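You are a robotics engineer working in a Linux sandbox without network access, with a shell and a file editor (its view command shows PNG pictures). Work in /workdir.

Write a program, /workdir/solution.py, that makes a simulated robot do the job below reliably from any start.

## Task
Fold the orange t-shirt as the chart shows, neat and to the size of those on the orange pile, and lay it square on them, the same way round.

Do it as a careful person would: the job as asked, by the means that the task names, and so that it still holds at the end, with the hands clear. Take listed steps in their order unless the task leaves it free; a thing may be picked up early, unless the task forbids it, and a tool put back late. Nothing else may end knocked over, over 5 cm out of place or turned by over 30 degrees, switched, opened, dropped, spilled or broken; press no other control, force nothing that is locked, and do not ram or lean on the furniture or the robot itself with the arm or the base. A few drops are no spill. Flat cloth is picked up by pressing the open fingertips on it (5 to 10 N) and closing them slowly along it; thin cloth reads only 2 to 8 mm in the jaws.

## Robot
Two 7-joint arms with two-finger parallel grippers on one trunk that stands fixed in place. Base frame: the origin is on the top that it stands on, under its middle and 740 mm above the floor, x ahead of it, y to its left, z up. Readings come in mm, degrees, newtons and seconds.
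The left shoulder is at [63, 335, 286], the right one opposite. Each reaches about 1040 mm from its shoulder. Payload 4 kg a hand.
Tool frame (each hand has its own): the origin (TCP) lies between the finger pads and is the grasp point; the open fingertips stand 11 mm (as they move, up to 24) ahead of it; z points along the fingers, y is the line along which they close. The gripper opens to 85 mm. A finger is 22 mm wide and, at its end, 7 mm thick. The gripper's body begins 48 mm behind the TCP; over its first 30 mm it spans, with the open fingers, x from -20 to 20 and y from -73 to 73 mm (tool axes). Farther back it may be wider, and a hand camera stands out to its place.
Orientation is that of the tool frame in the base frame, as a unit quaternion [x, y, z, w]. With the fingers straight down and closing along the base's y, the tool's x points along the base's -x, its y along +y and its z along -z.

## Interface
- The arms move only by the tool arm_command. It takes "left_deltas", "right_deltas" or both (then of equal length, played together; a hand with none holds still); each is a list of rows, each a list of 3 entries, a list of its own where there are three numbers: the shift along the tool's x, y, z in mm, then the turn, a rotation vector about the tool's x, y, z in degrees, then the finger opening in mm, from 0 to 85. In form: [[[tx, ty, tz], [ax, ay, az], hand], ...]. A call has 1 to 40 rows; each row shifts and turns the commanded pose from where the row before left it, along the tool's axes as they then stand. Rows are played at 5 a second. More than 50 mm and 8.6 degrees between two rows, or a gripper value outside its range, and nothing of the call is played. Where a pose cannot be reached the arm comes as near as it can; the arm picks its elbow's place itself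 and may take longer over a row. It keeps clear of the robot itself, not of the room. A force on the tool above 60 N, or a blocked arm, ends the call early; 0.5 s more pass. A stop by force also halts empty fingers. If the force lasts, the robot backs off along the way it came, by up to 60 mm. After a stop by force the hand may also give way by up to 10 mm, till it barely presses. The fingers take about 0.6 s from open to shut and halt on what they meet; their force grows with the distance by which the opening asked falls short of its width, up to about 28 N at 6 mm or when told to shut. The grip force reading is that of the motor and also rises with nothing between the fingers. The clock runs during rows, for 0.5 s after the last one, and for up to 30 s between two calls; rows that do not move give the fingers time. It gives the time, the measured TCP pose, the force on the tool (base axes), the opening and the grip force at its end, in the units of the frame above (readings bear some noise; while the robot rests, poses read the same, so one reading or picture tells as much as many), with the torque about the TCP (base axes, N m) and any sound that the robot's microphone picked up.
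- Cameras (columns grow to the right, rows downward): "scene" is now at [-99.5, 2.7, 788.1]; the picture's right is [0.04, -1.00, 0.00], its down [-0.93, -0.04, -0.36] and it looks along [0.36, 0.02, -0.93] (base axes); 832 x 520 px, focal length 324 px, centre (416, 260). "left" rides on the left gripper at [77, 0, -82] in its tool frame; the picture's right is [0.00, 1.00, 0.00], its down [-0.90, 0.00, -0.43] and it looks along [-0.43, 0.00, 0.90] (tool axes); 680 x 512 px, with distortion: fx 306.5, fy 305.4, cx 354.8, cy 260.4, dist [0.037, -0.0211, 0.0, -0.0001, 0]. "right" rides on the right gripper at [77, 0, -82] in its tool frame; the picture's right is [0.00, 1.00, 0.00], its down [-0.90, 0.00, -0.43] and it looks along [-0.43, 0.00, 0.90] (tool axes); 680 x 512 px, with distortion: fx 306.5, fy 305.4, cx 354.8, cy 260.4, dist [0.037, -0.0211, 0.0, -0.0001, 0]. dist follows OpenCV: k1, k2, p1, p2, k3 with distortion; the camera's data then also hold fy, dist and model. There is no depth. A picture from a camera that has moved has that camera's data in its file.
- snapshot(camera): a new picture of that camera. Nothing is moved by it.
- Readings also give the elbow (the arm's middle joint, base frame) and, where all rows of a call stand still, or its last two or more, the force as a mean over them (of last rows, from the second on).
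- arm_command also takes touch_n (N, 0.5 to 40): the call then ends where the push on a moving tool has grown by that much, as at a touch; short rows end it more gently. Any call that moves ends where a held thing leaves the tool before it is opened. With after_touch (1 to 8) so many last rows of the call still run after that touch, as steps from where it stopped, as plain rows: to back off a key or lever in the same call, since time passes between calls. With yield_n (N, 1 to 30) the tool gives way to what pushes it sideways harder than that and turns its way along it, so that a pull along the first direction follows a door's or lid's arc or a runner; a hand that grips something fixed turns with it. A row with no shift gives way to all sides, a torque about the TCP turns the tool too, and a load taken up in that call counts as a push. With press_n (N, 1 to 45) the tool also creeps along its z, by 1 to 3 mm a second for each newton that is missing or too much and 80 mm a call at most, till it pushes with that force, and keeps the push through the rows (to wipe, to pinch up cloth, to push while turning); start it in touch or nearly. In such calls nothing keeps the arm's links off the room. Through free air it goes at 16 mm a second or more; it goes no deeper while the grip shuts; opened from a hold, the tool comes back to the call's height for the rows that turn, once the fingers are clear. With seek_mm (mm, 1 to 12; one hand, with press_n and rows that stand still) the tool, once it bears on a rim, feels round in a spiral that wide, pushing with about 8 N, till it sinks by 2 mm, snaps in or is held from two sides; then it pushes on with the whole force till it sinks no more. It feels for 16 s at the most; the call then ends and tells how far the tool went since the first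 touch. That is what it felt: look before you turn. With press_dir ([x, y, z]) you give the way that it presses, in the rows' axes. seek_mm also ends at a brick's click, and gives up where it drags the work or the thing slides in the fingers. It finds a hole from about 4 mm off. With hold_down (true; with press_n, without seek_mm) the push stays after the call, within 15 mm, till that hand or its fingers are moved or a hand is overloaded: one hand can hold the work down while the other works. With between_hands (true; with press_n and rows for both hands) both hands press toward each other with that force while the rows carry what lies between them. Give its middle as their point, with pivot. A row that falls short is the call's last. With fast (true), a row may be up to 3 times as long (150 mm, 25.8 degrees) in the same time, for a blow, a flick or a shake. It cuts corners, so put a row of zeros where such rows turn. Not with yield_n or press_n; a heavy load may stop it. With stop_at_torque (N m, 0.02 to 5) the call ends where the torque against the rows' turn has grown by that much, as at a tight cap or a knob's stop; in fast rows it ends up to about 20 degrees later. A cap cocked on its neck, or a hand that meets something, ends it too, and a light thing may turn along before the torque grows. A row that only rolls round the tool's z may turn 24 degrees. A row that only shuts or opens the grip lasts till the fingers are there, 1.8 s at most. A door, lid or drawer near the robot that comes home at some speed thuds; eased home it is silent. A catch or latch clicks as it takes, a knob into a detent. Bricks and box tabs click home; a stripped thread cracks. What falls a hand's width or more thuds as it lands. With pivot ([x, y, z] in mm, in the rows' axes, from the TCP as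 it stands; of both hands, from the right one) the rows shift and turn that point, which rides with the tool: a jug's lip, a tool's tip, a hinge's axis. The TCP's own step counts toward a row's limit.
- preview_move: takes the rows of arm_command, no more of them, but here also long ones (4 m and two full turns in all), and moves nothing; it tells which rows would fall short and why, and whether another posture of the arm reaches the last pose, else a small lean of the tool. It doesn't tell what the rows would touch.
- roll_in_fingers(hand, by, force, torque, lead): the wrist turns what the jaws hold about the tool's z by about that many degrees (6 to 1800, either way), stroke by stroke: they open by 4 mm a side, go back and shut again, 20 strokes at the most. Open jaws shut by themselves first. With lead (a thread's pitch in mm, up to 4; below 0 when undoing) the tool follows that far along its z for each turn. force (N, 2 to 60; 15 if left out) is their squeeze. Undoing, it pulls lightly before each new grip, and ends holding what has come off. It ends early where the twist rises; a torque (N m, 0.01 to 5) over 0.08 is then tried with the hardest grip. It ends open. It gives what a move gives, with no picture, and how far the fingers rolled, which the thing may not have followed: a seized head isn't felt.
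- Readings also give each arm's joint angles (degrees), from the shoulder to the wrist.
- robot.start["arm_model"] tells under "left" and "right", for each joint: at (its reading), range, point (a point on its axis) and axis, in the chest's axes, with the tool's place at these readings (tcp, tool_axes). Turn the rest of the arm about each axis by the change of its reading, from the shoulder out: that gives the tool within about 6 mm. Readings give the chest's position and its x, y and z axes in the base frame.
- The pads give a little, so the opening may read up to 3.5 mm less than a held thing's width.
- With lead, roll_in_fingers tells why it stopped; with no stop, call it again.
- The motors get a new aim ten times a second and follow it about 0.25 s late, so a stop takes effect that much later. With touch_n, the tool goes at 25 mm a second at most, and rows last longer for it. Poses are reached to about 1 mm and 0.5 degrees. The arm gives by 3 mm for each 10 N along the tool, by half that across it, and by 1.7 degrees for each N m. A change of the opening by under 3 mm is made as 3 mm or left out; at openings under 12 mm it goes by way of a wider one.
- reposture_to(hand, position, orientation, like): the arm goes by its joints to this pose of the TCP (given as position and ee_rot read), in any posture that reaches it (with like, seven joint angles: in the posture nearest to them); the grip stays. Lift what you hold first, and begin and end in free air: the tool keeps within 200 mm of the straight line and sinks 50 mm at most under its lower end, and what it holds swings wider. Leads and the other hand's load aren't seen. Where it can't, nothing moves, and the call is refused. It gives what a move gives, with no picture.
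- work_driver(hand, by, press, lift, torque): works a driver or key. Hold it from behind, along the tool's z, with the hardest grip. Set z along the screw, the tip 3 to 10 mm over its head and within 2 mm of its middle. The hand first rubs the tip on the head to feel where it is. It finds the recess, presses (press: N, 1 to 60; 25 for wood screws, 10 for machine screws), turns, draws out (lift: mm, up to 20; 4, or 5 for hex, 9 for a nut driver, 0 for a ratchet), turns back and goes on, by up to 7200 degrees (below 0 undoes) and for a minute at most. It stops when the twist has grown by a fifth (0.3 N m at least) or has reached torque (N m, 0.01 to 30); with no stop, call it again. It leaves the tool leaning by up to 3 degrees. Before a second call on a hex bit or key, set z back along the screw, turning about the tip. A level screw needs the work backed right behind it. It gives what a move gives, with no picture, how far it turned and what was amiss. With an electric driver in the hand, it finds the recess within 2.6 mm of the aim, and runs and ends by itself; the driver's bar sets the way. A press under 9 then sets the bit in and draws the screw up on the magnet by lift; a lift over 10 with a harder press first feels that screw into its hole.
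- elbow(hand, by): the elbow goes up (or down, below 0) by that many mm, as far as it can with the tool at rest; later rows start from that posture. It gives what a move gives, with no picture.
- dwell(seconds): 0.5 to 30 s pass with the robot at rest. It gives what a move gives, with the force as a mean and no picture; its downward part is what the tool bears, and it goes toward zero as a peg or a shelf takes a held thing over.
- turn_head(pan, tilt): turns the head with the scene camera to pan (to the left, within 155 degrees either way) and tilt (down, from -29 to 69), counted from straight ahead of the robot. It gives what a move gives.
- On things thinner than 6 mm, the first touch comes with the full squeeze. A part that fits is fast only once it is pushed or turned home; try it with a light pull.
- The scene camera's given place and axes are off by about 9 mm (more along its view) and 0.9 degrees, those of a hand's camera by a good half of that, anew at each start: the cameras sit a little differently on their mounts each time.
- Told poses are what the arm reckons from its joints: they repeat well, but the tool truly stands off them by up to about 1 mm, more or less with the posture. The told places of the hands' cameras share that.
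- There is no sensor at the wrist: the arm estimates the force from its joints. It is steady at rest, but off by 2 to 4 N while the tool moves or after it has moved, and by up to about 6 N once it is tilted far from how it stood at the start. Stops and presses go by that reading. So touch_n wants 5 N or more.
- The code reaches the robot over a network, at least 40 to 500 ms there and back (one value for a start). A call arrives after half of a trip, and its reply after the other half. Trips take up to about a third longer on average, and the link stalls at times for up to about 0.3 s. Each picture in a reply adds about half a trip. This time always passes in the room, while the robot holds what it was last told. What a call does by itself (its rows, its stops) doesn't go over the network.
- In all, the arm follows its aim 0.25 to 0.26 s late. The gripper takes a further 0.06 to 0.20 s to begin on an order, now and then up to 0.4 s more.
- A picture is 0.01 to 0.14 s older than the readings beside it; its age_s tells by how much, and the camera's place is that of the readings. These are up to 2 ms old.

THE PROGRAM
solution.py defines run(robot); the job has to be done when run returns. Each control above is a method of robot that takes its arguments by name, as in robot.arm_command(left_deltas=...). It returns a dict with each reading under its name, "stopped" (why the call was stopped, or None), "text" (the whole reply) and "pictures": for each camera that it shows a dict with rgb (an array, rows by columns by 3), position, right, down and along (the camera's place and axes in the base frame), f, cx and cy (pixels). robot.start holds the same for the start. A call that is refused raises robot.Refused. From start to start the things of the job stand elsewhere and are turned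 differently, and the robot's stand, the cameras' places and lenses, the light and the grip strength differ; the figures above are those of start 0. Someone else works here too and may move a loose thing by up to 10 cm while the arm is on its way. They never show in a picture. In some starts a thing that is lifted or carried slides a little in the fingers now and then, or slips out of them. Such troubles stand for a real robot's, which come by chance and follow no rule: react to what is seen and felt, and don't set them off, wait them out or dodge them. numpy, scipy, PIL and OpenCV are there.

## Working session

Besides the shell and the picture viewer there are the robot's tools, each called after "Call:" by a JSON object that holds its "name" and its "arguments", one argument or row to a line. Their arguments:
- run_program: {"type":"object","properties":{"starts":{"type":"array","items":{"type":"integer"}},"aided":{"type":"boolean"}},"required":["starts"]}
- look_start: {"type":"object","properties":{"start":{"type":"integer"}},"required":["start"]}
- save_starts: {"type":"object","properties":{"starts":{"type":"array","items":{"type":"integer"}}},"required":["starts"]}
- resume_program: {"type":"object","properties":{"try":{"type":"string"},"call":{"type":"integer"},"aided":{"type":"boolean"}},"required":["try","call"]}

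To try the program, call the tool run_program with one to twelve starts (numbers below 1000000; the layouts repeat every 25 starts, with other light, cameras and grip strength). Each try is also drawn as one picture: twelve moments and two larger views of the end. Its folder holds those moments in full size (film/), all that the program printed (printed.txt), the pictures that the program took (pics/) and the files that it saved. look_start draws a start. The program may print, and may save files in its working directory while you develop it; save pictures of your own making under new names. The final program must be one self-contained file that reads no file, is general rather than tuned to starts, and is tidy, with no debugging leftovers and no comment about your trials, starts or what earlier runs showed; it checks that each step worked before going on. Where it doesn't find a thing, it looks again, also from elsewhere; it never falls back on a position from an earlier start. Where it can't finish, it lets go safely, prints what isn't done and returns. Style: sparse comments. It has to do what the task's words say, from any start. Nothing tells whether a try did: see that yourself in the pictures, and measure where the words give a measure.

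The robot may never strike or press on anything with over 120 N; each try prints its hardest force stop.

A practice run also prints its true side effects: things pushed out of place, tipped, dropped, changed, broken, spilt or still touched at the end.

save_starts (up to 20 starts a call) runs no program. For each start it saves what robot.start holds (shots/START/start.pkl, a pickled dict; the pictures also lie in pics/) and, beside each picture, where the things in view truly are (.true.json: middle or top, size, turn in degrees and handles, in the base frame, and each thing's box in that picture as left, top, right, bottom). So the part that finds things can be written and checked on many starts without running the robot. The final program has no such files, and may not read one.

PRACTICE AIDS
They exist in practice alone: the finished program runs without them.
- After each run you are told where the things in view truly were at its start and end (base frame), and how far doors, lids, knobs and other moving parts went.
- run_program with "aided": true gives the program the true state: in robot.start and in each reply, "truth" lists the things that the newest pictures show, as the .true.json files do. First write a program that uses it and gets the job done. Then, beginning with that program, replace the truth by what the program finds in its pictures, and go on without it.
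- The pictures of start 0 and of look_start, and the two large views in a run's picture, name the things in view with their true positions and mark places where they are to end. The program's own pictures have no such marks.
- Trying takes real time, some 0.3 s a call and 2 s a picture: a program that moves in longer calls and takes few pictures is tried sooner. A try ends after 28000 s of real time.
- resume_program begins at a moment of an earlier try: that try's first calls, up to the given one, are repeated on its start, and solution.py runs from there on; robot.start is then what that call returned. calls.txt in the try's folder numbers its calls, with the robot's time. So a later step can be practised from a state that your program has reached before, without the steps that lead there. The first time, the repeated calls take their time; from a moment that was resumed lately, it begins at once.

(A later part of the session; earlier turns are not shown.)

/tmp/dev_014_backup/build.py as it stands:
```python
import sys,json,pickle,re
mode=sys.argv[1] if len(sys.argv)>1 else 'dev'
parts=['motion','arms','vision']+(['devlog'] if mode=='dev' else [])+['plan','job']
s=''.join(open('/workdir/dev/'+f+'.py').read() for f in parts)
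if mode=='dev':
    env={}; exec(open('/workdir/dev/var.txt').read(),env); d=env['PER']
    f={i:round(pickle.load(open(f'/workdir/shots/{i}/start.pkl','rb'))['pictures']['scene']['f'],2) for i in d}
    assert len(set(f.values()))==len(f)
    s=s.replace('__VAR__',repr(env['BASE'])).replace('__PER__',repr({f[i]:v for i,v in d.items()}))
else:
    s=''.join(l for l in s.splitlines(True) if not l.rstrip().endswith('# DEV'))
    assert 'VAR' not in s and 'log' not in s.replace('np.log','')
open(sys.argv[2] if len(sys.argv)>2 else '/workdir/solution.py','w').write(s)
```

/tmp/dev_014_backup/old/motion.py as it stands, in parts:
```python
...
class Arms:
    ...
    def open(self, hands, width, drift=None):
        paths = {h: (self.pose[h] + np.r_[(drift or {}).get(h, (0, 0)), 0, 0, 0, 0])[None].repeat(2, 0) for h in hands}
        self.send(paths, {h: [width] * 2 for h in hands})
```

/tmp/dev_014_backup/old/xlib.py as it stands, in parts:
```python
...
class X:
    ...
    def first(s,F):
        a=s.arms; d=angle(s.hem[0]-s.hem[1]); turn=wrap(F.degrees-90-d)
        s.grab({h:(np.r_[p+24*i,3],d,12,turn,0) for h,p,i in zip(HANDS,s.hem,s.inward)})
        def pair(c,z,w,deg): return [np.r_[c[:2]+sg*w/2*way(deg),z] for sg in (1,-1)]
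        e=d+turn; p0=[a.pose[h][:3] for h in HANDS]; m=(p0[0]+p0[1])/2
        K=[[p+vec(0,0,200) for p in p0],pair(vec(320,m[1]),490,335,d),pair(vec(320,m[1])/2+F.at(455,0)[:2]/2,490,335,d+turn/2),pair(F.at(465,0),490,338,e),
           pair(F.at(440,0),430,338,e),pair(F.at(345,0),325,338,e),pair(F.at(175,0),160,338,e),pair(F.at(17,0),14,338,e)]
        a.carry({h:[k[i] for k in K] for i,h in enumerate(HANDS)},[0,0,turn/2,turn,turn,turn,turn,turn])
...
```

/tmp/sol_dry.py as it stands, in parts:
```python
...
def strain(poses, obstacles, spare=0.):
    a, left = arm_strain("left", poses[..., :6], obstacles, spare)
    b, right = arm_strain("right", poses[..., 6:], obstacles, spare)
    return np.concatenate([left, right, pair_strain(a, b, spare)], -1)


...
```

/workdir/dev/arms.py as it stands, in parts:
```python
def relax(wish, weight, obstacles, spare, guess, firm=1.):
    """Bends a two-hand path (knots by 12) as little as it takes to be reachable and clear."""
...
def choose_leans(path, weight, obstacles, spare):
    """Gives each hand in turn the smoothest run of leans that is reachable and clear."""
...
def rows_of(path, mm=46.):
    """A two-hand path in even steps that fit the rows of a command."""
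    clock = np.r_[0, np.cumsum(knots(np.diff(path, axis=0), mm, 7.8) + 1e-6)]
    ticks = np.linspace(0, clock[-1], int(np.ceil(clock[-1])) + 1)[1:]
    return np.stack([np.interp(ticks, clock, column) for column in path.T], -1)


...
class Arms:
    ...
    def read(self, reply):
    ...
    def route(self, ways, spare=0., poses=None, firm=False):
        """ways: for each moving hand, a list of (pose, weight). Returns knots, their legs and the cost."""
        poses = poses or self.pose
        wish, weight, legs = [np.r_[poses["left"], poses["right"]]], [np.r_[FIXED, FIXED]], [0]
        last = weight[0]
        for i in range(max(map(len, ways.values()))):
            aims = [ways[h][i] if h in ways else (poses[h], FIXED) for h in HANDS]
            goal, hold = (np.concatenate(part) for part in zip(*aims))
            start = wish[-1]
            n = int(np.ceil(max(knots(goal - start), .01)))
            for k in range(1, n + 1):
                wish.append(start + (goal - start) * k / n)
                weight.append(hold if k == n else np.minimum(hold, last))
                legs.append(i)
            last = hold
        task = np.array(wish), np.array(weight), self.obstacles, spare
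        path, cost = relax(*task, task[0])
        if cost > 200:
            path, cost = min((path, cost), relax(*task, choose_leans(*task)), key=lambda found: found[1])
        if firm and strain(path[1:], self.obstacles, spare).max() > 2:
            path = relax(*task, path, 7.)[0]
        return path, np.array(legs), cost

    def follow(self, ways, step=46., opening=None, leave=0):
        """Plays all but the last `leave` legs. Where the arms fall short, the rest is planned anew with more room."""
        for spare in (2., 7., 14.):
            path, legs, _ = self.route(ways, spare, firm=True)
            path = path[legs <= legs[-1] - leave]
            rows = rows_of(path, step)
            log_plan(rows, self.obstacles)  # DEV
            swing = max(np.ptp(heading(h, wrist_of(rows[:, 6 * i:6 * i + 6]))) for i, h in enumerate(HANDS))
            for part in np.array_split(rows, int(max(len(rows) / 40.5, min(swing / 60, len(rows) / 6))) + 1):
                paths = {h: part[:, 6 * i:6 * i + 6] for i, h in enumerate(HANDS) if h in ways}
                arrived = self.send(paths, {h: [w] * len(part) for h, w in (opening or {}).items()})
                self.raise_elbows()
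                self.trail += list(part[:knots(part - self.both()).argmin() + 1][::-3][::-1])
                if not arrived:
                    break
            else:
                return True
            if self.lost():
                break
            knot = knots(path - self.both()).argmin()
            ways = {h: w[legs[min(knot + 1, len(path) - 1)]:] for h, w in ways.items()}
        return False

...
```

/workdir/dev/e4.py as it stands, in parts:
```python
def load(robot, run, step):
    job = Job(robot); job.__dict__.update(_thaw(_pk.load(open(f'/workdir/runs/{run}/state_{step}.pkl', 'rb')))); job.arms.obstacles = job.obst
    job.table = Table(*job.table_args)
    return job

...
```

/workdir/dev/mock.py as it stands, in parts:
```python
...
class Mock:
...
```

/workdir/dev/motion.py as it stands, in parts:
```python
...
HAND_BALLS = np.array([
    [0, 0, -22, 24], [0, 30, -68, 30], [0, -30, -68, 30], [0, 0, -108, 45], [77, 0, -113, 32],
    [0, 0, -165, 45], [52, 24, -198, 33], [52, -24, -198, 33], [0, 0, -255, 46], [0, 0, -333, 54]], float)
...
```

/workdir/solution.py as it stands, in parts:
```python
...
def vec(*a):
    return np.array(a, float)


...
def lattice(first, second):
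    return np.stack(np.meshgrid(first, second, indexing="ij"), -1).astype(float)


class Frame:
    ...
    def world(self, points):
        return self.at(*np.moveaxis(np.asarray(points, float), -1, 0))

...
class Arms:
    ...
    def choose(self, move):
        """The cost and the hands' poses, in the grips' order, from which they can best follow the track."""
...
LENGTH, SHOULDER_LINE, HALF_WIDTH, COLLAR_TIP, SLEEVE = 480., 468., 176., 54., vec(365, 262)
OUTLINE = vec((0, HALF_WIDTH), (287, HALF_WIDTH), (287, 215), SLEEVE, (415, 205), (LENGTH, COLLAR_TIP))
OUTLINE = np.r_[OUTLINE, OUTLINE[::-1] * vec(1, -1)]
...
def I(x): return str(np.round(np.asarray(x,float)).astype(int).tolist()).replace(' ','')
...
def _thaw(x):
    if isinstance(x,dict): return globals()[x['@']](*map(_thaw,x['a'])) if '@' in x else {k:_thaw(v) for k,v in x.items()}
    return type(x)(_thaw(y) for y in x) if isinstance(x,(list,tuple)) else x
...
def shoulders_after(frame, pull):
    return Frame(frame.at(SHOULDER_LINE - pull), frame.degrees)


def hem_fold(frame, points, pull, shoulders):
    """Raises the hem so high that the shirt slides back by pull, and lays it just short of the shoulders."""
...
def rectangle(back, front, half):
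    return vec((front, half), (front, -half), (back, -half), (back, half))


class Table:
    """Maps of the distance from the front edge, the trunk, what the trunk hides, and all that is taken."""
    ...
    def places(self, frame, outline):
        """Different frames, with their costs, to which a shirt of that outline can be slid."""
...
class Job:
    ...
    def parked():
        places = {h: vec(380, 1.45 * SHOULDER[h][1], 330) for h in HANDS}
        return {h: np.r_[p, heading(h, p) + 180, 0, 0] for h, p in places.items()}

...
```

View /workdir/pics/t.png

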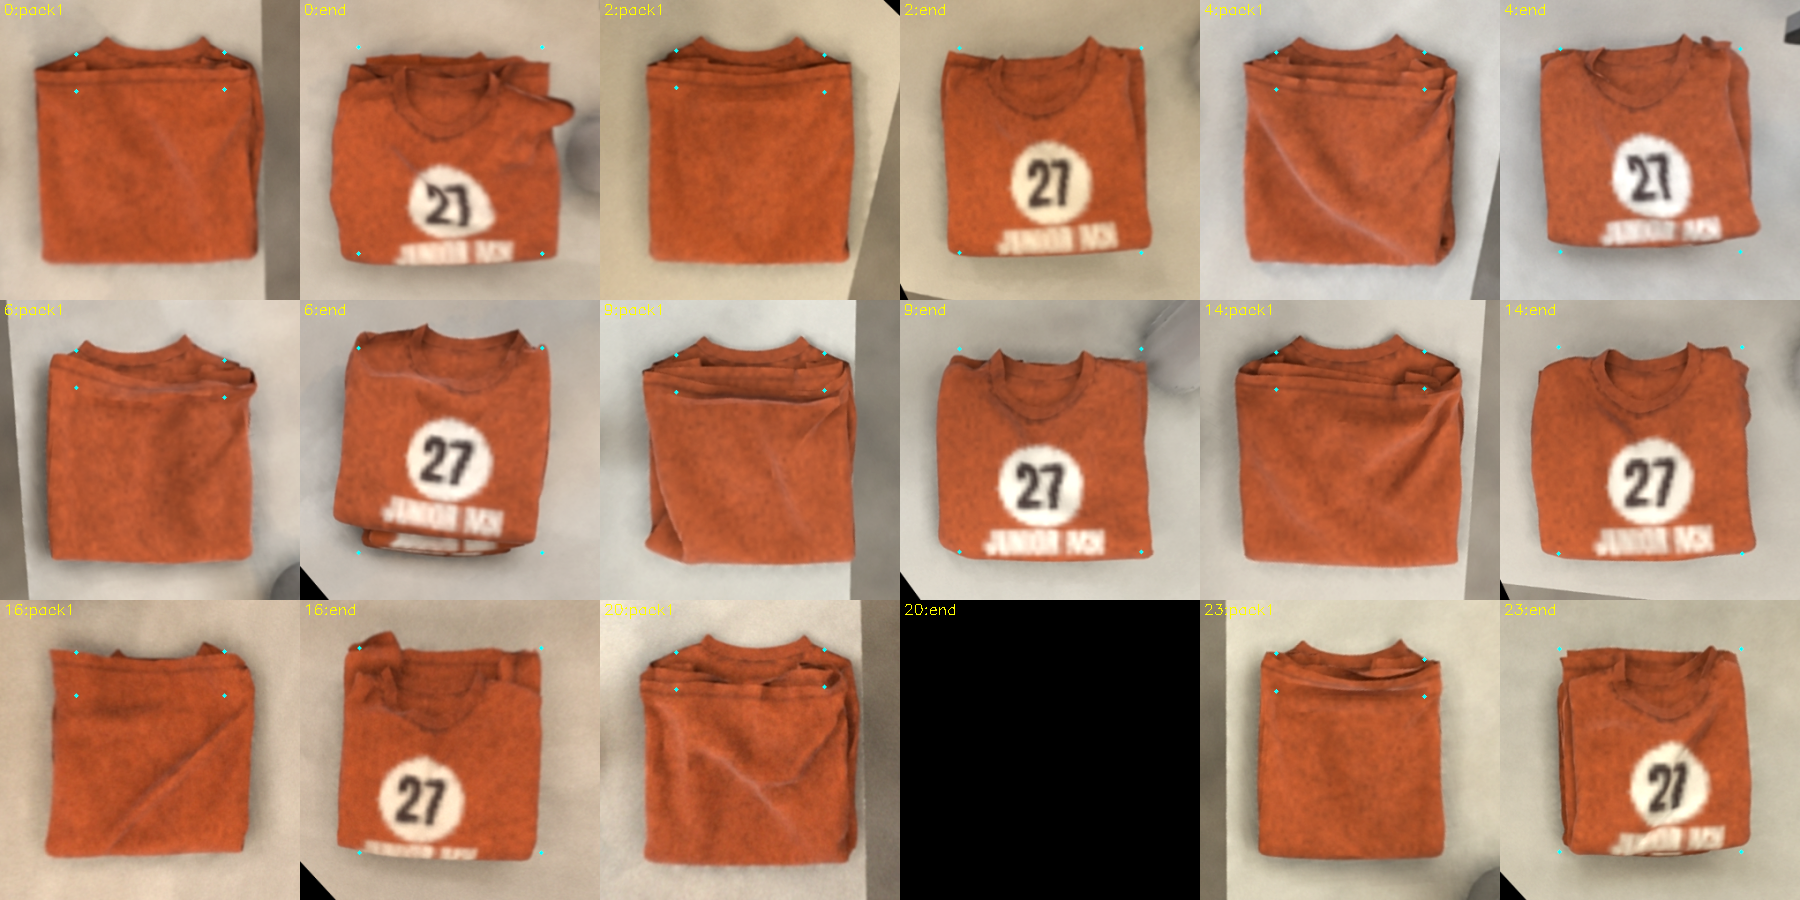

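```bash
cd /workdir && for r in 017 018 019; do for d in runs/${r}_start*; do echo -n "$(basename $d) "; grep -o -m1 "top [0-9.]* pile" $d/log.txt | tr '\n' ' '; grep -m1 "pile err" $d/log.txt | tr '\n' ' '; echo; done; done; grep -n -A14 "^## laid" runs/019_start6/log.txt | cut -c1-220 | head -12; grep -n -A14 "^## laid" runs/019_start20/log.txt | cut -c1-260 | head -22
```

```text
017_start0 top 35.5 pile    pile err [-1,-1] -1.1 
017_start1 top 38.1 pile    pile err [-1,0] -1.2 
017_start13 top 37.5 pile    pile err [-2,-1] -1.0 
017_start16 top 35.3 pile    pile err [1,0] -0.7 
017_start17 top 38.6 pile    pile err [0,-2] -1.2 
017_start2 top 33.9 pile    pile err [1,-1] -1.3 
017_start20 top 35.3 pile    pile err [0,0] -1.0 
017_start4 top 37.4 pile    pile err [1,-1] -1.1 
017_start6 top 34.1 pile    pile err [1,-1] -1.0 
017_start7 top 33.8 pile    pile err [0,0] -0.5 
017_start8 top 35.1 pile    pile err [0,-2] -0.6 
017_start9 top 35.9 pile    pile err [0,-1] -0.6 
018_start0 top 34.4 pile    pile err [-1,-1] -1.2 
018_start1 top 37.6 pile    pile err [-1,0] -1.2 
018_start13 top 37.6 pile    pile err [-2,-1] -1.0 
018_start16 top 36.0 pile    pile err [0,0] -0.6 
018_start17 top 37.8 pile    pile err [0,-2] -1.1 
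018_start2 top 34.4 pile    pile err [0,0] -1.2 
018_start21 top 35.1 pile    pile err [1,0] -1.1 
018_start4 top 36.2 pile    pile err [1,-1] -1.1 
018_start6 top 34.5 pile    pile err [0,-1] -0.9 
018_start7 top 33.3 pile    pile err [0,0] -0.5 
018_start8 top 35.5 pile    pile err [0,-2] -0.6 
018_start9 top 36.0 pile    pile err [0,-1] -0.6 
019_start0 top 34.8 pile    pile err [-1,-1] -1.1 
019_start11 top 36.5 pile    pile err [1,0] -1.2 
019_start14 top 33.8 pile    pile err [0,-1] -0.7 
019_start16 top 36.0 pile    pile err [0,0] -0.7 
019_start2 top 35.7 pile    pile err [0,0] -1.3 
019_start20 top 34.0 pile    pile err [1,0] -1.3 
019_start23 top 36.3 pile    pile err [0,-1] -1.2 
019_start3 top 35.8 pile    pile err [1,0] -1.1 
019_start4 top 36.8 pile    pile err [1,-1] -1.0 
019_start6 top 34.3 pile    pile err [0,-2] -0.9 
019_start8 top 35.6 pile    pile err [1,-2] -0.6 
019_start9 top 35.9 pile    pile err [1,-1] -0.6 
173:## laid t=0 [[446, -468, 75], [340, -372, 58], [365, -344, 48], [494, -408, 52]] [385, -397, 66] top 88.0 c [[448, -212, 51], [302, -343, 56], [463, -515, 60], [602, -375, 43]]
174-t=447.0 r=3199  | l [321,-378,51,131,10,-10] e1/0 F[1,0,3] w36.5 | r [440,-488,52,297,-9,18] e1/0 F[1,3,2] w36.5
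175-t=448.7 r=3218  | l [292,-406,51,131,5,-13] e1/0 F[0,3,5] w36.5 | r [408,-517,53,293,-9,19] e2/0 F[1,2,1] w36.5
176-t=452.6 r=3241  | l [332,0,257,165,2,-8] e4/1 F[-1,0,0] w36.1 | r [395,-499,214,230,-5,10] e0/0 F[0,0,-1] w36.1
177-t=456.3 r=3244  | l [380,477,332,205,0,0] e2/0 F[0,0,0] w36.1 | r [380,-479,330,155,0,0] e1/0 F[0,0,-1] w36.1
178-t=465.9 r=3253  | l [381,479,331,205,0,0] e1/1 F[0,0,0] w36.1 | r [481,-381,321,173,0,0] e2/0 F[-1,-1,-1] w85.1
179-## end t=0 [[383, -510, 49], [305, -409, 51], [357, -358, 50], [473, -439, 52]] [332, -449, 49] top 74.0 c [[279, -379, 32], [411, -545, 26], [584, -420, 38], [454, -239, 60]]
180-end ('[12,8]', -4.4, '[254,233]', '[27,-4]')
181-t=471.5 r=3260  | l [379,480,330,205,0,0] e2/0 F[0,0,0] w36.1 | r [336,-263,131,313,0,0] e2/0 F[0,-1,-1] w85.1
182-t=477.2 r=3266  | l [381,478,330,205,0,0] e1/0 F[-2,1,-1] w36.1 | r [380,-479,330,155,0,0] e0/0 F[0,0,-1] w85.1
217:## laid t=0 [[58, -615, 66], [91, -451, 93], [88, -489, 52], [122, -611, 49]] [81, -563, 72] top 103.0 c [[57, -431, 55], [59, -670, 67], [229, -673, 35], [238, -439, 58]]
218-t=488.6 r=2981  | l [79,-452,69,93,-24,-16] e14/4 F[0,-1,2] w32.4 | r [53,-630,51,93,15,0] e8/1 F[0,-2,1] w32.0
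219-   !! [72,74,-30,28,2,69,9] [-95,27,16,130,-39,36,57] [79,-452,69,93,-24,-16,53,-630,51,93,15,0] ["left hand out of reach, approached as far as the arm can: row 1 (row 1: the arm would meet the robot's body; short by 6.0 mm and 2.0 degrees)"]
220-t=490.4 r=3001  | l [69,-459,62,93,-33,-20] e1/0 F[2,-1,2] w32.4 | r [47,-629,47,93,15,1] e1/0 F[2,-1,2] w32.4
221-   elbow left [66,33] 1.7 [71,74,-16,32,-24,65,22]
222-t=493.0 r=3027  | l [63,-459,62,93,-34,-20] e33/5 F[0,-2,1] w32.4 | r [36,-628,46,93,15,1] e31/0 F[2,1,2] w32.4
223-   !! [71,75,-16,31,-24,66,22] [-98,29,17,129,-38,37,60] [63,-459,62,93,-34,-20,36,-628,46,93,15,1] ["left hand out of reach, approached as far as the arm can: row 1 (row 1: the arm would meet the robot's body; short by 4.0 mm and 1.0 degrees)"]
224-t=493.8 r=3035  | l [62,-460,62,93,-34,-20] e30/9 F[1,-2,2] w32.4 | r [26,-630,46,93,15,1] e21/0 F[2,0,2] w32.4
225-   !! [71,75,-16,32,-24,66,22] [-99,29,17,128,-38,38,61] [62,-460,62,93,-34,-20,26,-630,46,93,15,1] ["left hand out of reach, approached as far as the arm can: row 1 (row 1: the arm would meet the robot's body; short by 8.0 mm and 3.0 degrees)"]
226-t=495.2 r=3051  | l [41,-473,65,93,-46,-26] e2/0 F[3,-2,4] w32.4 | r [4,-630,46,93,15,1] e1/0 F[1,1,0] w32.4
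227-t=496.9 r=3062  | l [122,-375,142,112,-46,-17] e383/42 F[1,-2,2] w32.4 | r [60,-608,151,102,13,0] e175/21 F[0,-1,0] w32.0
228-   !! [58,68,-21,41,-30,77,9] [-86,9,21,127,-20,50,43] [122,-375,142,112,-46,-17,60,-608,151,102,13,0] ["left hand out of reach, approached as far as the arm can: row 5 (row 5: the arm would meet the robot's body; short by 28.0 mm and 2.0 degrees)"]
229-t=497.7 r=3063  | l [121,-375,142,112,-46,-17] e479/52 F[1,-2,2] w32.4 | r [73,-602,164,104,12,0] e196/25 F[0,-1,-1] w32.0
230-   !! [58,68,-21,41,-30,78,9] [-84,6,20,127,-18,52,40] [121,-375,142,112,-46,-17,73,-602,164,104,12,0] ["left hand out of reach, approached as far as the arm can: row 1 (row 1: the arm would meet the robot's body; short by 44.0 mm and 4.0 degrees)"]
231-t=499.2 r=3064  | l [121,-375,142,112,-46,-17] e478/52 F[1,-2,2] w32.4 | r [85,-597,174,106,12,0] e180/23 F[0,-2,0] w32.0
```

```bash
cd /workdir && grep -n -B6 -A6 "^## laid" runs/022_start9/log.txt | cut -c1-220; diff <(sed -n '/def let_go/,/^$/p' runs/019_start6/solution.py) <(sed -n '/def let_go/,/^$/p' solution.py); grep -n "self.let_go(move" runs/019_start6/solution.py; grep -n "^VAR=" runs/019_start6/solution.py; cat runs/022_start9/calls.txt | tail -32 | cut -c1-120
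```

```text
74-   elbow left [93,43] 1.7 [72,35,-17,63,23,70,-66]
75-t=437.7 r=523  | l [316,-491,281,77,18,-33] e2/0 F[2,0,1] w8.1 | r [282,-647,281,77,8,-8] e1/0 F[2,3,0] w6.4
76-## hang t=0 [[294, -617, 300], [310, -513, 305], [304, -533, 195], [284, -589, 205]] [314, -582, 283] top 307.0 c [[313, -456, 95], [247, -655, 98], [287, -671, 272], [342, -465, 121]]
77-t=443.9 r=569  | l [106,-445,62,89,-18,-16] e5/1 F[2,-2,3] w8.1 | r [59,-596,59,77,16,-3] e2/0 F[5,3,2] w6.7
78-   elbow left [69,40] 1.7 [73,72,-21,30,-1,68,14]
79-   elbow right [72,36] 1.5 [-96,23,19,139,-48,32,55]
80:## laid t=0 [[68, -568, 80], [115, -472, 78], [164, -501, 54], [138, -559, 53]] [97, -533, 62] top 82.0 c [[105, -414, 57], [45, -623, 70], [245, -662, 44], [286, -450, 51]]
81-t=448.6 r=607  | l [93,-443,62,90,-23,-15] e1/0 F[1,2,2] w36.0 | r [43,-594,48,77,15,-3] e2/0 F[2,1,0] w36.0
82-t=449.9 r=619  | l [69,-449,65,96,-43,-21] e3/0 F[4,3,4] w36.5 | r [2,-583,49,77,15,-3] e1/0 F[3,0,-2] w36.0
83-   elbow left [60,35] 2.1 [67,78,-18,30,-32,70,24]
84-STEP inspect() at 452.0
85-t=453.9 r=646  | l [129,-368,132,110,-43,-16] e377/42 F[0,2,1] w36.0 | r [47,-571,141,86,14,-3] e179/27 F[2,0,-1] w36.0
86-   !! [59,66,-17,43,-31,77,12] [-89,5,26,135,-23,45,38] [129,-368,132,110,-43,-16,47,-571,141,86,14,-3] ["left hand out of reach, approached as far as the arm can: row 4 (row 4: the arm would meet the robot's body; sh
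520:        self.let_go(move.onward, move.track[-1].points[0, 2] - 6)
865:VAR={'hem': -16, 'k': (33, 32), 'gather': 42, 'ts': 16.0, 'tv': 84, 'hs': (8.0, 30), 'hin': 20, 'hz': 30, 'taut': 1.04, 'lay': ((218, 190), (123, 125), (38, 60), (-4, 22))}
160 414.2 s elbow
161 418.6 s arm_command
162 419.9 s elbow
163 421.7 s arm_command
164 424.4 s arm_command
165 426.3 s arm_command
166 428.4 s elbow
167 428.6 s snapshot
168 428.9 s snapshot
169 432.7 s arm_command
170 434.4 s elbow
171 437.7 s arm_command
172 439.4 s dwell
173 439.6 s snapshot
174 443.9 s arm_command
175 445.6 s elbow
176 447.1 s elbow
177 447.3 s snapshot
178 448.6 s arm_command
179 449.9 s arm_command
180 452.0 s elbow
181 453.9 s arm_command
182 454.9 s arm_command
183 462.8 s arm_command
184 464.9 s elbow
185 467.9 s arm_command
186 474.1 s reposture_to
187 476.3 s reposture_to
188 479.0 s arm_command
189 479.2 s snapshot
190 479.5 s snapshot
191 482.3 s arm_command
```

```bash
cd /workdir && python3 dev/mont.py 4 0.6 runs/022_start9/o_end.png runs/022_start9/o_side.png runs/019_start2/o_side.png runs/019_start14/o_side.png runs/019_start23/o_side.png runs/019_start4/o_side.png runs/019_start9/o_side.png runs/019_start16/o_side.png; cat dev/mont.py
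```

```text
import sys,glob,cv2,numpy as np
# mont.py cols scale files...
cols=int(sys.argv[1]); sc=float(sys.argv[2]); fs=sys.argv[3:]
ims=[cv2.imread(f) for f in fs]
Hh=max(i.shape[0] for i in ims); W=max(i.shape[1] for i in ims)
out=np.zeros((Hh*((len(ims)+cols-1)//cols),W*cols,3),np.uint8)
for k,(i,f) in enumerate(zip(ims,fs)):
    p=f.split('/'); lab=(p[1] if len(p)>2 else '')+' '+p[-1][:-4]
    cv2.putText(i,lab,(5,int(16/sc)),0,.5/sc,(0,255,255),max(1,int(1/sc)))
    out[k//cols*Hh:k//cols*Hh+i.shape[0],k%cols*W:k%cols*W+i.shape[1]]=i
cv2.imwrite('/workdir/pics/t.png',cv2.resize(out,None,fx=sc,fy=sc,interpolation=cv2.INTER_AREA))
```

View /workdir/pics/t.png

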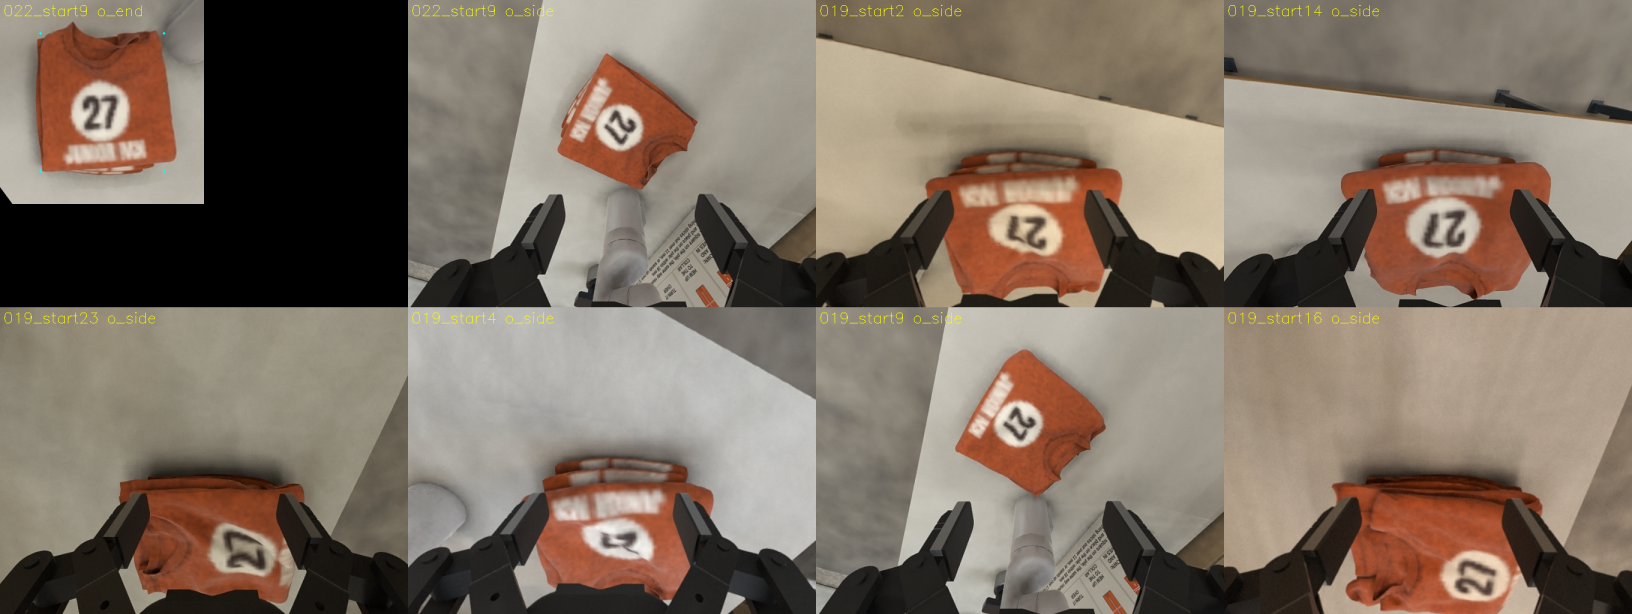

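```bash
cd /workdir && mkdir -p dev/old/v022 && cp dev/{motion,arms,vision,plan,job,devlog}.py dev/old/v022/ && python3 - <<'P'
import re
p='/workdir/dev/arms.py'; s=open(p).read()
old=s[s.index("        task = np.array(wish), np.array(weight), self.obstacles, spare"):s.index("    def follow(")]
new='''        wish, weight, legs = np.array(wish), np.array(weight), np.array(legs)
        task = wish, weight, self.obstacles, spare
        path, cost = relax(*task, wish)
        if cost > 200:
            path, cost = min((path, cost), relax(*task, choose_leans(*task)), key=lambda found: found[1])
        if firm and strain(rows_of(path, 25.), self.obstacles, spare).max() > 2:
            a, b = ((np.arange(2 * len(path) - 1) + k) // 2 for k in (0, 1))
            task = (wish[a] + wish[b]) / 2, np.minimum(weight[a], weight[b]), self.obstacles, spare
            path, legs = relax(*task, (path[a] + path[b]) / 2, 6.)[0], legs[b]
        return path, legs, cost

'''
s=s.replace(old,new)
s=s.replace("    [0, 0, -22, 24], [0, 30","    [0, 0, -14, 28], [0, 30")
open(p,'w').write(s)
P
python3 dev/build.py; time OMP_NUM_THREADS=1 python3 dev/dry.py 16 | grep -v "^t=" | cut -c1-220; cat dev/tplan.py | head -30
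```

```text
===== 16 85.5 s sim 241
VAR {'hem': -16, 'k': (33, 32), 'gather': 42, 'ts': 16.0, 'tv': 84, 'hs': (8.0, 30), 'hin': 20, 'hz': 30, 'taut': 1.04, 'lay': ((218, 190), (123, 125), (38, 60), (-4, 22))}
STEP survey() at 0.0
   hem views right 3
   hem views left 3
   misfit 0.13
survey hand right [-0.2, -0.0, -0.3, 0.0, 0.0, -0.0] [-0.1, 0.0, -0.1, -0.0, 0.0, 0.0] scene [0.1, -0.0, 0.5, -0.0, 0.0, 0.0] top 41.3 pile [498,-345] -133.0 [231,207] [-43,0] edge -326 -135.0 clutter
   hem err [[2,-5],[-2,5]]
   pile err [0,0] 0.0
plan 10 prior 1266 rough 1279 ['4', '4', '64', '67'] 12 s 1 [463,-197,136] [413,-257,136] BEST
STEP spread() at 34.8
take 55 {'left': '[237,70,4,202,0,0]', 'right': '[341,-180,4,202,0,0]'}
## flat t=0 [[233, 99, 2], [356, -205, 2], [87, -188, 1], [44, -116, 1]] [110, -156, 35] top 104.0 c [[21, -101, 28], [105, -206, 12], [379, -82, 3], [233, 99, 2]]
spread [480,520] 178 [240,1]
STEP fold_side(1,) at 63.6
side 1 [462,-197] 136 [[20,176],[364,259]]
take 1 {'right': '[330,-304,4,136,0,0]', 'left': '[25,-125,4,136,0,0]'}
## drag t=0 [[233, 99, 2], [356, -205, 2], [87, -188, 1], [44, -116, 1]] [110, -156, 35] top 104.0 c [[21, -101, 28], [105, -206, 12], [379, -82, 3], [233, 99, 2]]
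crease [104,104,104,104]
STEP slide([1],) at 81.2
take 65 {'right': '[370,-220,11,136,0,0]', 'left': '[122,20,14,136,-12,11]'}
## half t=0 [[233, 99, 2], [356, -205, 2], [87, -188, 1], [44, -116, 1]] [110, -156, 35] top 104.0 c [[21, -101, 28], [105, -206, 12], [379, -82, 3], [233, 99, 2]]
slid [[1,1],[481,1]]
STEP fold_side(-1,) at 93.80000000000001
side -1 [412,-256] 135 [[20,-176],[386,-205]]
take 1 {'right': '[516,-122,4,135,0,0]', 'left': '[275,156,4,135,0,0]'}
## strip t=0 [[233, 99, 2], [356, -205, 2], [87, -188, 1], [44, -116, 1]] [110, -156, 35] top 104.0 c [[21, -101, 28], [105, -206, 12], [379, -82, 3], [233, 99, 2]]
crease [104,102,101,100]
STEP g() at 109.60000000000002
plan 140 prior 342 rough 418 ['1600', '467'] 34 s [-198,-40,16] 165.0 BEST
take 466 {'right': '[321,-279,11,316,0,0]', 'left': '[191,68,11,136,0,0]'}
   detour 5
## moved t=0 [[233, 99, 2], [356, -205, 2], [87, -188, 1], [44, -116, 1]] [110, -156, 35] top 104.0 c [[21, -101, 28], [105, -206, 12], [379, -82, 3], [233, 99, 2]]
slid [[0,0],[480,0]]
strip ['-104', '-104', '-104', '-104', '104', '104', '104', '104'] neck [478,-1]
take 1570 {'right': '[-164,-117,6,466,8,2]', 'left': '[-211,44,6,-74,8,2]'}
## lift t=0 [[233, 99, 2], [356, -205, 2], [87, -188, 1], [44, -116, 1]] [110, -156, 35] top 104.0 c [[21, -101, 28], [105, -206, 12], [379, -82, 3], [233, 99, 2]]
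shoulders 165.0 [0,0] 0
STEP bring_round() at 169.00000000000003
## pack t=0 [[233, 99, 2], [356, -205, 2], [87, -188, 1], [44, -116, 1]] [110, -156, 35] top 104.0 c [[21, -101, 28], [105, -206, 12], [379, -82, 3], [233, 99, 2]]
folded [-10,17] 16 [235,205]
plan 70 prior 41 rough 329 ['75', '49698'] 26 s [270,-204,36] BEST
take 49698 {'right': '[9,-58,28,196,42,12]', 'left': '[-46,88,21,196,-4,-1]'}
   detour 4
   plan strain 10 row 17/17 R ball/cap (2, 6) at [-46,89,71,196,-4,-1,9,-59,78,196,42,12]
   plan strain 21 row 2/2 R ball/cap (0, 4) at [-46,89,22,196,-4,-1,8,-60,29,197,42,12]
   plan strain 52 row 17/40 L near at [7,63,22,252,-26,-9,65,-99,29,203,30,6]
STEP stack() at 192.8
pile [498,-345] -133.0 [231,207]
## pack t=0 [[233, 99, 2], [356, -205, 2], [87, -188, 1], [44, -116, 1]] [110, -156, 35] top 104.0 c [[21, -101, 28], [105, -206, 12], [379, -82, 3], [233, 99, 2]]
pack [273,-203] 36 [235,205] [105,105] [[62,-84],[62,84]] 51
take 67 {'right': '[390,-216,12,126,-15,-6]', 'left': '[300,-92,13,126,-6,-19]'}
left behind [0. 0.] [5.5, 5.5]
## up t=0 [[233, 99, 2], [356, -205, 2], [87, -188, 1], [44, -116, 1]] [110, -156, 35] top 104.0 c [[21, -101, 28], [105, -206, 12], [379, -82, 3], [233, 99, 2]]
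## hang t=0 [[233, 99, 2], [356, -205, 2], [87, -188, 1], [44, -116, 1]] [110, -156, 35] top 104.0 c [[21, -101, 28], [105, -206, 12], [379, -82, 3], [233, 99, 2]]
## laid t=0 [[233, 99, 2], [356, -205, 2], [87, -188, 1], [44, -116, 1]] [110, -156, 35] top 104.0 c [[21, -101, 28], [105, -206, 12], [379, -82, 3], [233, 99, 2]]
STEP inspect() at 225.4
## end t=0 [[233, 99, 2], [356, -205, 2], [87, -188, 1], [44, -116, 1]] [110, -156, 35] top 104.0 c [[21, -101, 28], [105, -206, 12], [379, -82, 3], [233, 99, 2]]
end ('[-5,6]', 0.0, '[216,193]', '[-2,4]')

import sys,json,time,pickle,os; sys.path.insert(0,'/workdir/dev')
from util import load
from mock import Mock
exec(open('/tmp/dev.py').read())
L=json.load(open('/workdir/dev/layouts.json'))
if len(sys.argv)<4: log=print
else: log=lambda *a:None
ims=[]
for i in map(int,sys.argv[1:]):
    l=L[str(i)]; view=View(load(f'/workdir/shots/{i}/pics/000_scene.png')); hem=find_hem(view)
    hem=hem._replace(corners=np.array(l['hem']))
    pile=Folded(Frame(l['pile'],l['pyaw']+90),232,210,None); edge=Frame(l['edge']*way(l['a']),l['a']+180)
    known=np.r_[POSTS,hem.outline,pile.frame.world([(115,105),(115,-105),(-115,105),(-115,-105)])]
    small=[o.mean(0) for o in view.outlines(150.,250.) if area(o)<4000 and norm(view.ground(view.pixels(raised(o.mean(0),150.)),30.)-pile.frame.origin)>200]
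    t=time.time(); table=Table(edge,known,pile,small,view.place); arms=Arms(Mock(i))
    arms.obstacles=[(np.r_[view.ground(view.pixels(raised(p,150.)),0.),0],np.r_[view.ground(view.pixels(raised(p,150.)),280.),280],60) for p in small]
    plan=best_plan(table,arms,hem,pile,41.)
    print(i,'%.1fs'%(time.time()-t),plan.side,I(plan.first.at(240)),I(plan.first.degrees),I(plan.second.at(240)),I(plan.second.degrees),plan.pull,[int(arms.holds(m.grips,m.track,1)[0][0]) for m in rehearsal(plan,hem,pile,41.)])
    g=lattice(np.arange(800,-300,-4.),np.arange(700,-800,-4.)); im=np.zeros(g.shape[:2]+(3,),np.uint8)
    im[table.read(table.inside,g)>0]=200; im[table.read(table.free,g)<0]//=2
    px=lambda p:np.int32(np.c_[(700-p[:,1])/4,(800-p[:,0])/4])
    full=OUTLINE
    cv2.polylines(im,[px(plan.first.world(full))],True,(255,0,0))
    f2=full.copy(); f2[:,1]=(f2[:,1]*plan.side).clip(None,105)*plan.side; cv2.polylines(im,[px(plan.second.world(f2))],True,(0,0,255))
    cv2.polylines(im,[px(pile.frame.world([(115,0),(115,105),(-115,105),(-115,-105),(115,-105),(115,0),(0,0)]))],False,(0,255,0))
    cv2.putText(im,str(i),(3,14),0,.5,(0,255,255)); ims.append(im)
while len(ims)%4: ims.append(ims[0]*0)
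cv2.imwrite('/workdir/pics/t.png',np.vstack([np.hstack(ims[i:i+4]) for i in range(0,len(ims),4)]))
real	1m25.978s
user	1m25.005s
sys	0m0.956s
```

```bash
cd /workdir && cat > dev/tp.py <<'P'
import sys,os,time,json
sys.path.insert(0,'/workdir/dev'); from mock import Mock
os.makedirs('/tmp/tp',exist_ok=True); os.chdir('/tmp/tp')
exec(open('/workdir/solution.py').read())
def loadjob(path,i):
    job=Job(Mock(i)); job.__dict__.update(_thaw(_pk.load(open(path,'rb')))); job.arms.obstacles=job.obst; job.table=Table(*job.table_args)
    job.arms.pose=job.parked(); return job
def draw(job,shapes,name='/workdir/pics/t.png',x=(900,-400),y=(700,-800)):
    T=job.table; g=lattice(np.arange(x[0],x[1],-2.),np.arange(y[0],y[1],-2.)); im=np.zeros(g.shape[:2]+(3,),np.uint8)
    im[T.read(T.inside,g)>0]=220; im[T.read(T.free,g)<0]//=2; im[T.read(T.trunk,g)<0]=40
    px=lambda p:np.int32(np.c_[(y[0]-p[:,1])/2,(x[0]-p[:,0])/2])
    P=job.pile.frame
    cv2.polylines(im,[px(P.world([(115,0),(115,105),(-115,105),(-115,-105),(115,-105),(115,0),(0,0)]))],False,(0,160,0),2)
    for k,s in enumerate(shapes): cv2.polylines(im,[px(s)],True,[(255,0,0),(0,0,255),(0,140,255),(255,0,255),(0,0,0),(200,200,0)][k%6],2)
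    cv2.imwrite(name,im)
P
ls /tmp/dry/*.pkl; mkdir -p /tmp/st16 && cp /tmp/dry/*.pkl /tmp/st16/; cat > /tmp/x.py <<'P'
exec(open('/workdir/dev/tp.py').read())
job=loadjob('/tmp/st16/state_g().pkl',16); f=job.frame; c=job.crease
print(I(f.origin),f.degrees,I(job.table_args[3]),len(job.arms.obstacles))
pl=job.table.places(f,rectangle(-15,LENGTH,c))
for cost,p in pl[:12]: print(int(cost),I(p.origin),I(p.degrees))
pts=vec((0,20-c),(0,c-20))
for pull in (75.,165.): m=hem_fold(f,pts,pull,shoulders_after(f,pull)); print(pull,job.arms.choose(m))
S=lambda p:p.world(np.r_[rectangle(0,LENGTH,c),[(0,c),(LENGTH,0),(0,-c),(0,c)]])
draw(job,[job.first.world(OUTLINE),S(f)]+[S(p) for _,p in pl[:2]])
P
OMP_NUM_THREADS=1 python3 /tmp/x.py
```

```text
/tmp/dry/state_bring_round().pkl
/tmp/dry/state_fold_side(-1,).pkl
/tmp/dry/state_fold_side(1,).pkl
/tmp/dry/state_g().pkl
/tmp/dry/state_inspect().pkl
/tmp/dry/state_slide([-1],).pkl
/tmp/dry/state_slide([1],).pkl
/tmp/dry/state_spread().pkl
/tmp/dry/state_stack().pkl
/tmp/dry/state_survey().pkl
[412,-256] 135.47049781354005 [[34,-612],[-34,-536],[-170,-390],[-102,-463]] 4
236 [278,29] 185
237 [258,-12] 175
240 [218,29] 185
241 [288,-297] 105
244 [270,69] 195
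244 [271,-91] 165
249 [210,69] 195
262 [318,-12] 175
262 [361,-182] 125
269 [218,-52] 175
280 [211,-91] 165
291 [-198,-35] 15
75.0 (np.float64(80.16840425067986), {'left': array([ 459.57187808, -192.06469675,    6.38582184,  225.47049781,
         -8.50822132,    2.75865365]), 'right': array([ 353.04792167, -300.35267167,    7.90552922,  225.47049781,
          2.71220158,   14.16488484])})
165.0 (np.float64(60.197377031988886), {'left': array([ 459.57187808, -192.06469675,    6.38582184,  225.47049781,
         -8.50822132,    2.75865365]), 'right': array([ 353.04792167, -300.35267167,    7.90552922,  225.47049781,
          2.71220158,   14.16488484])})
```

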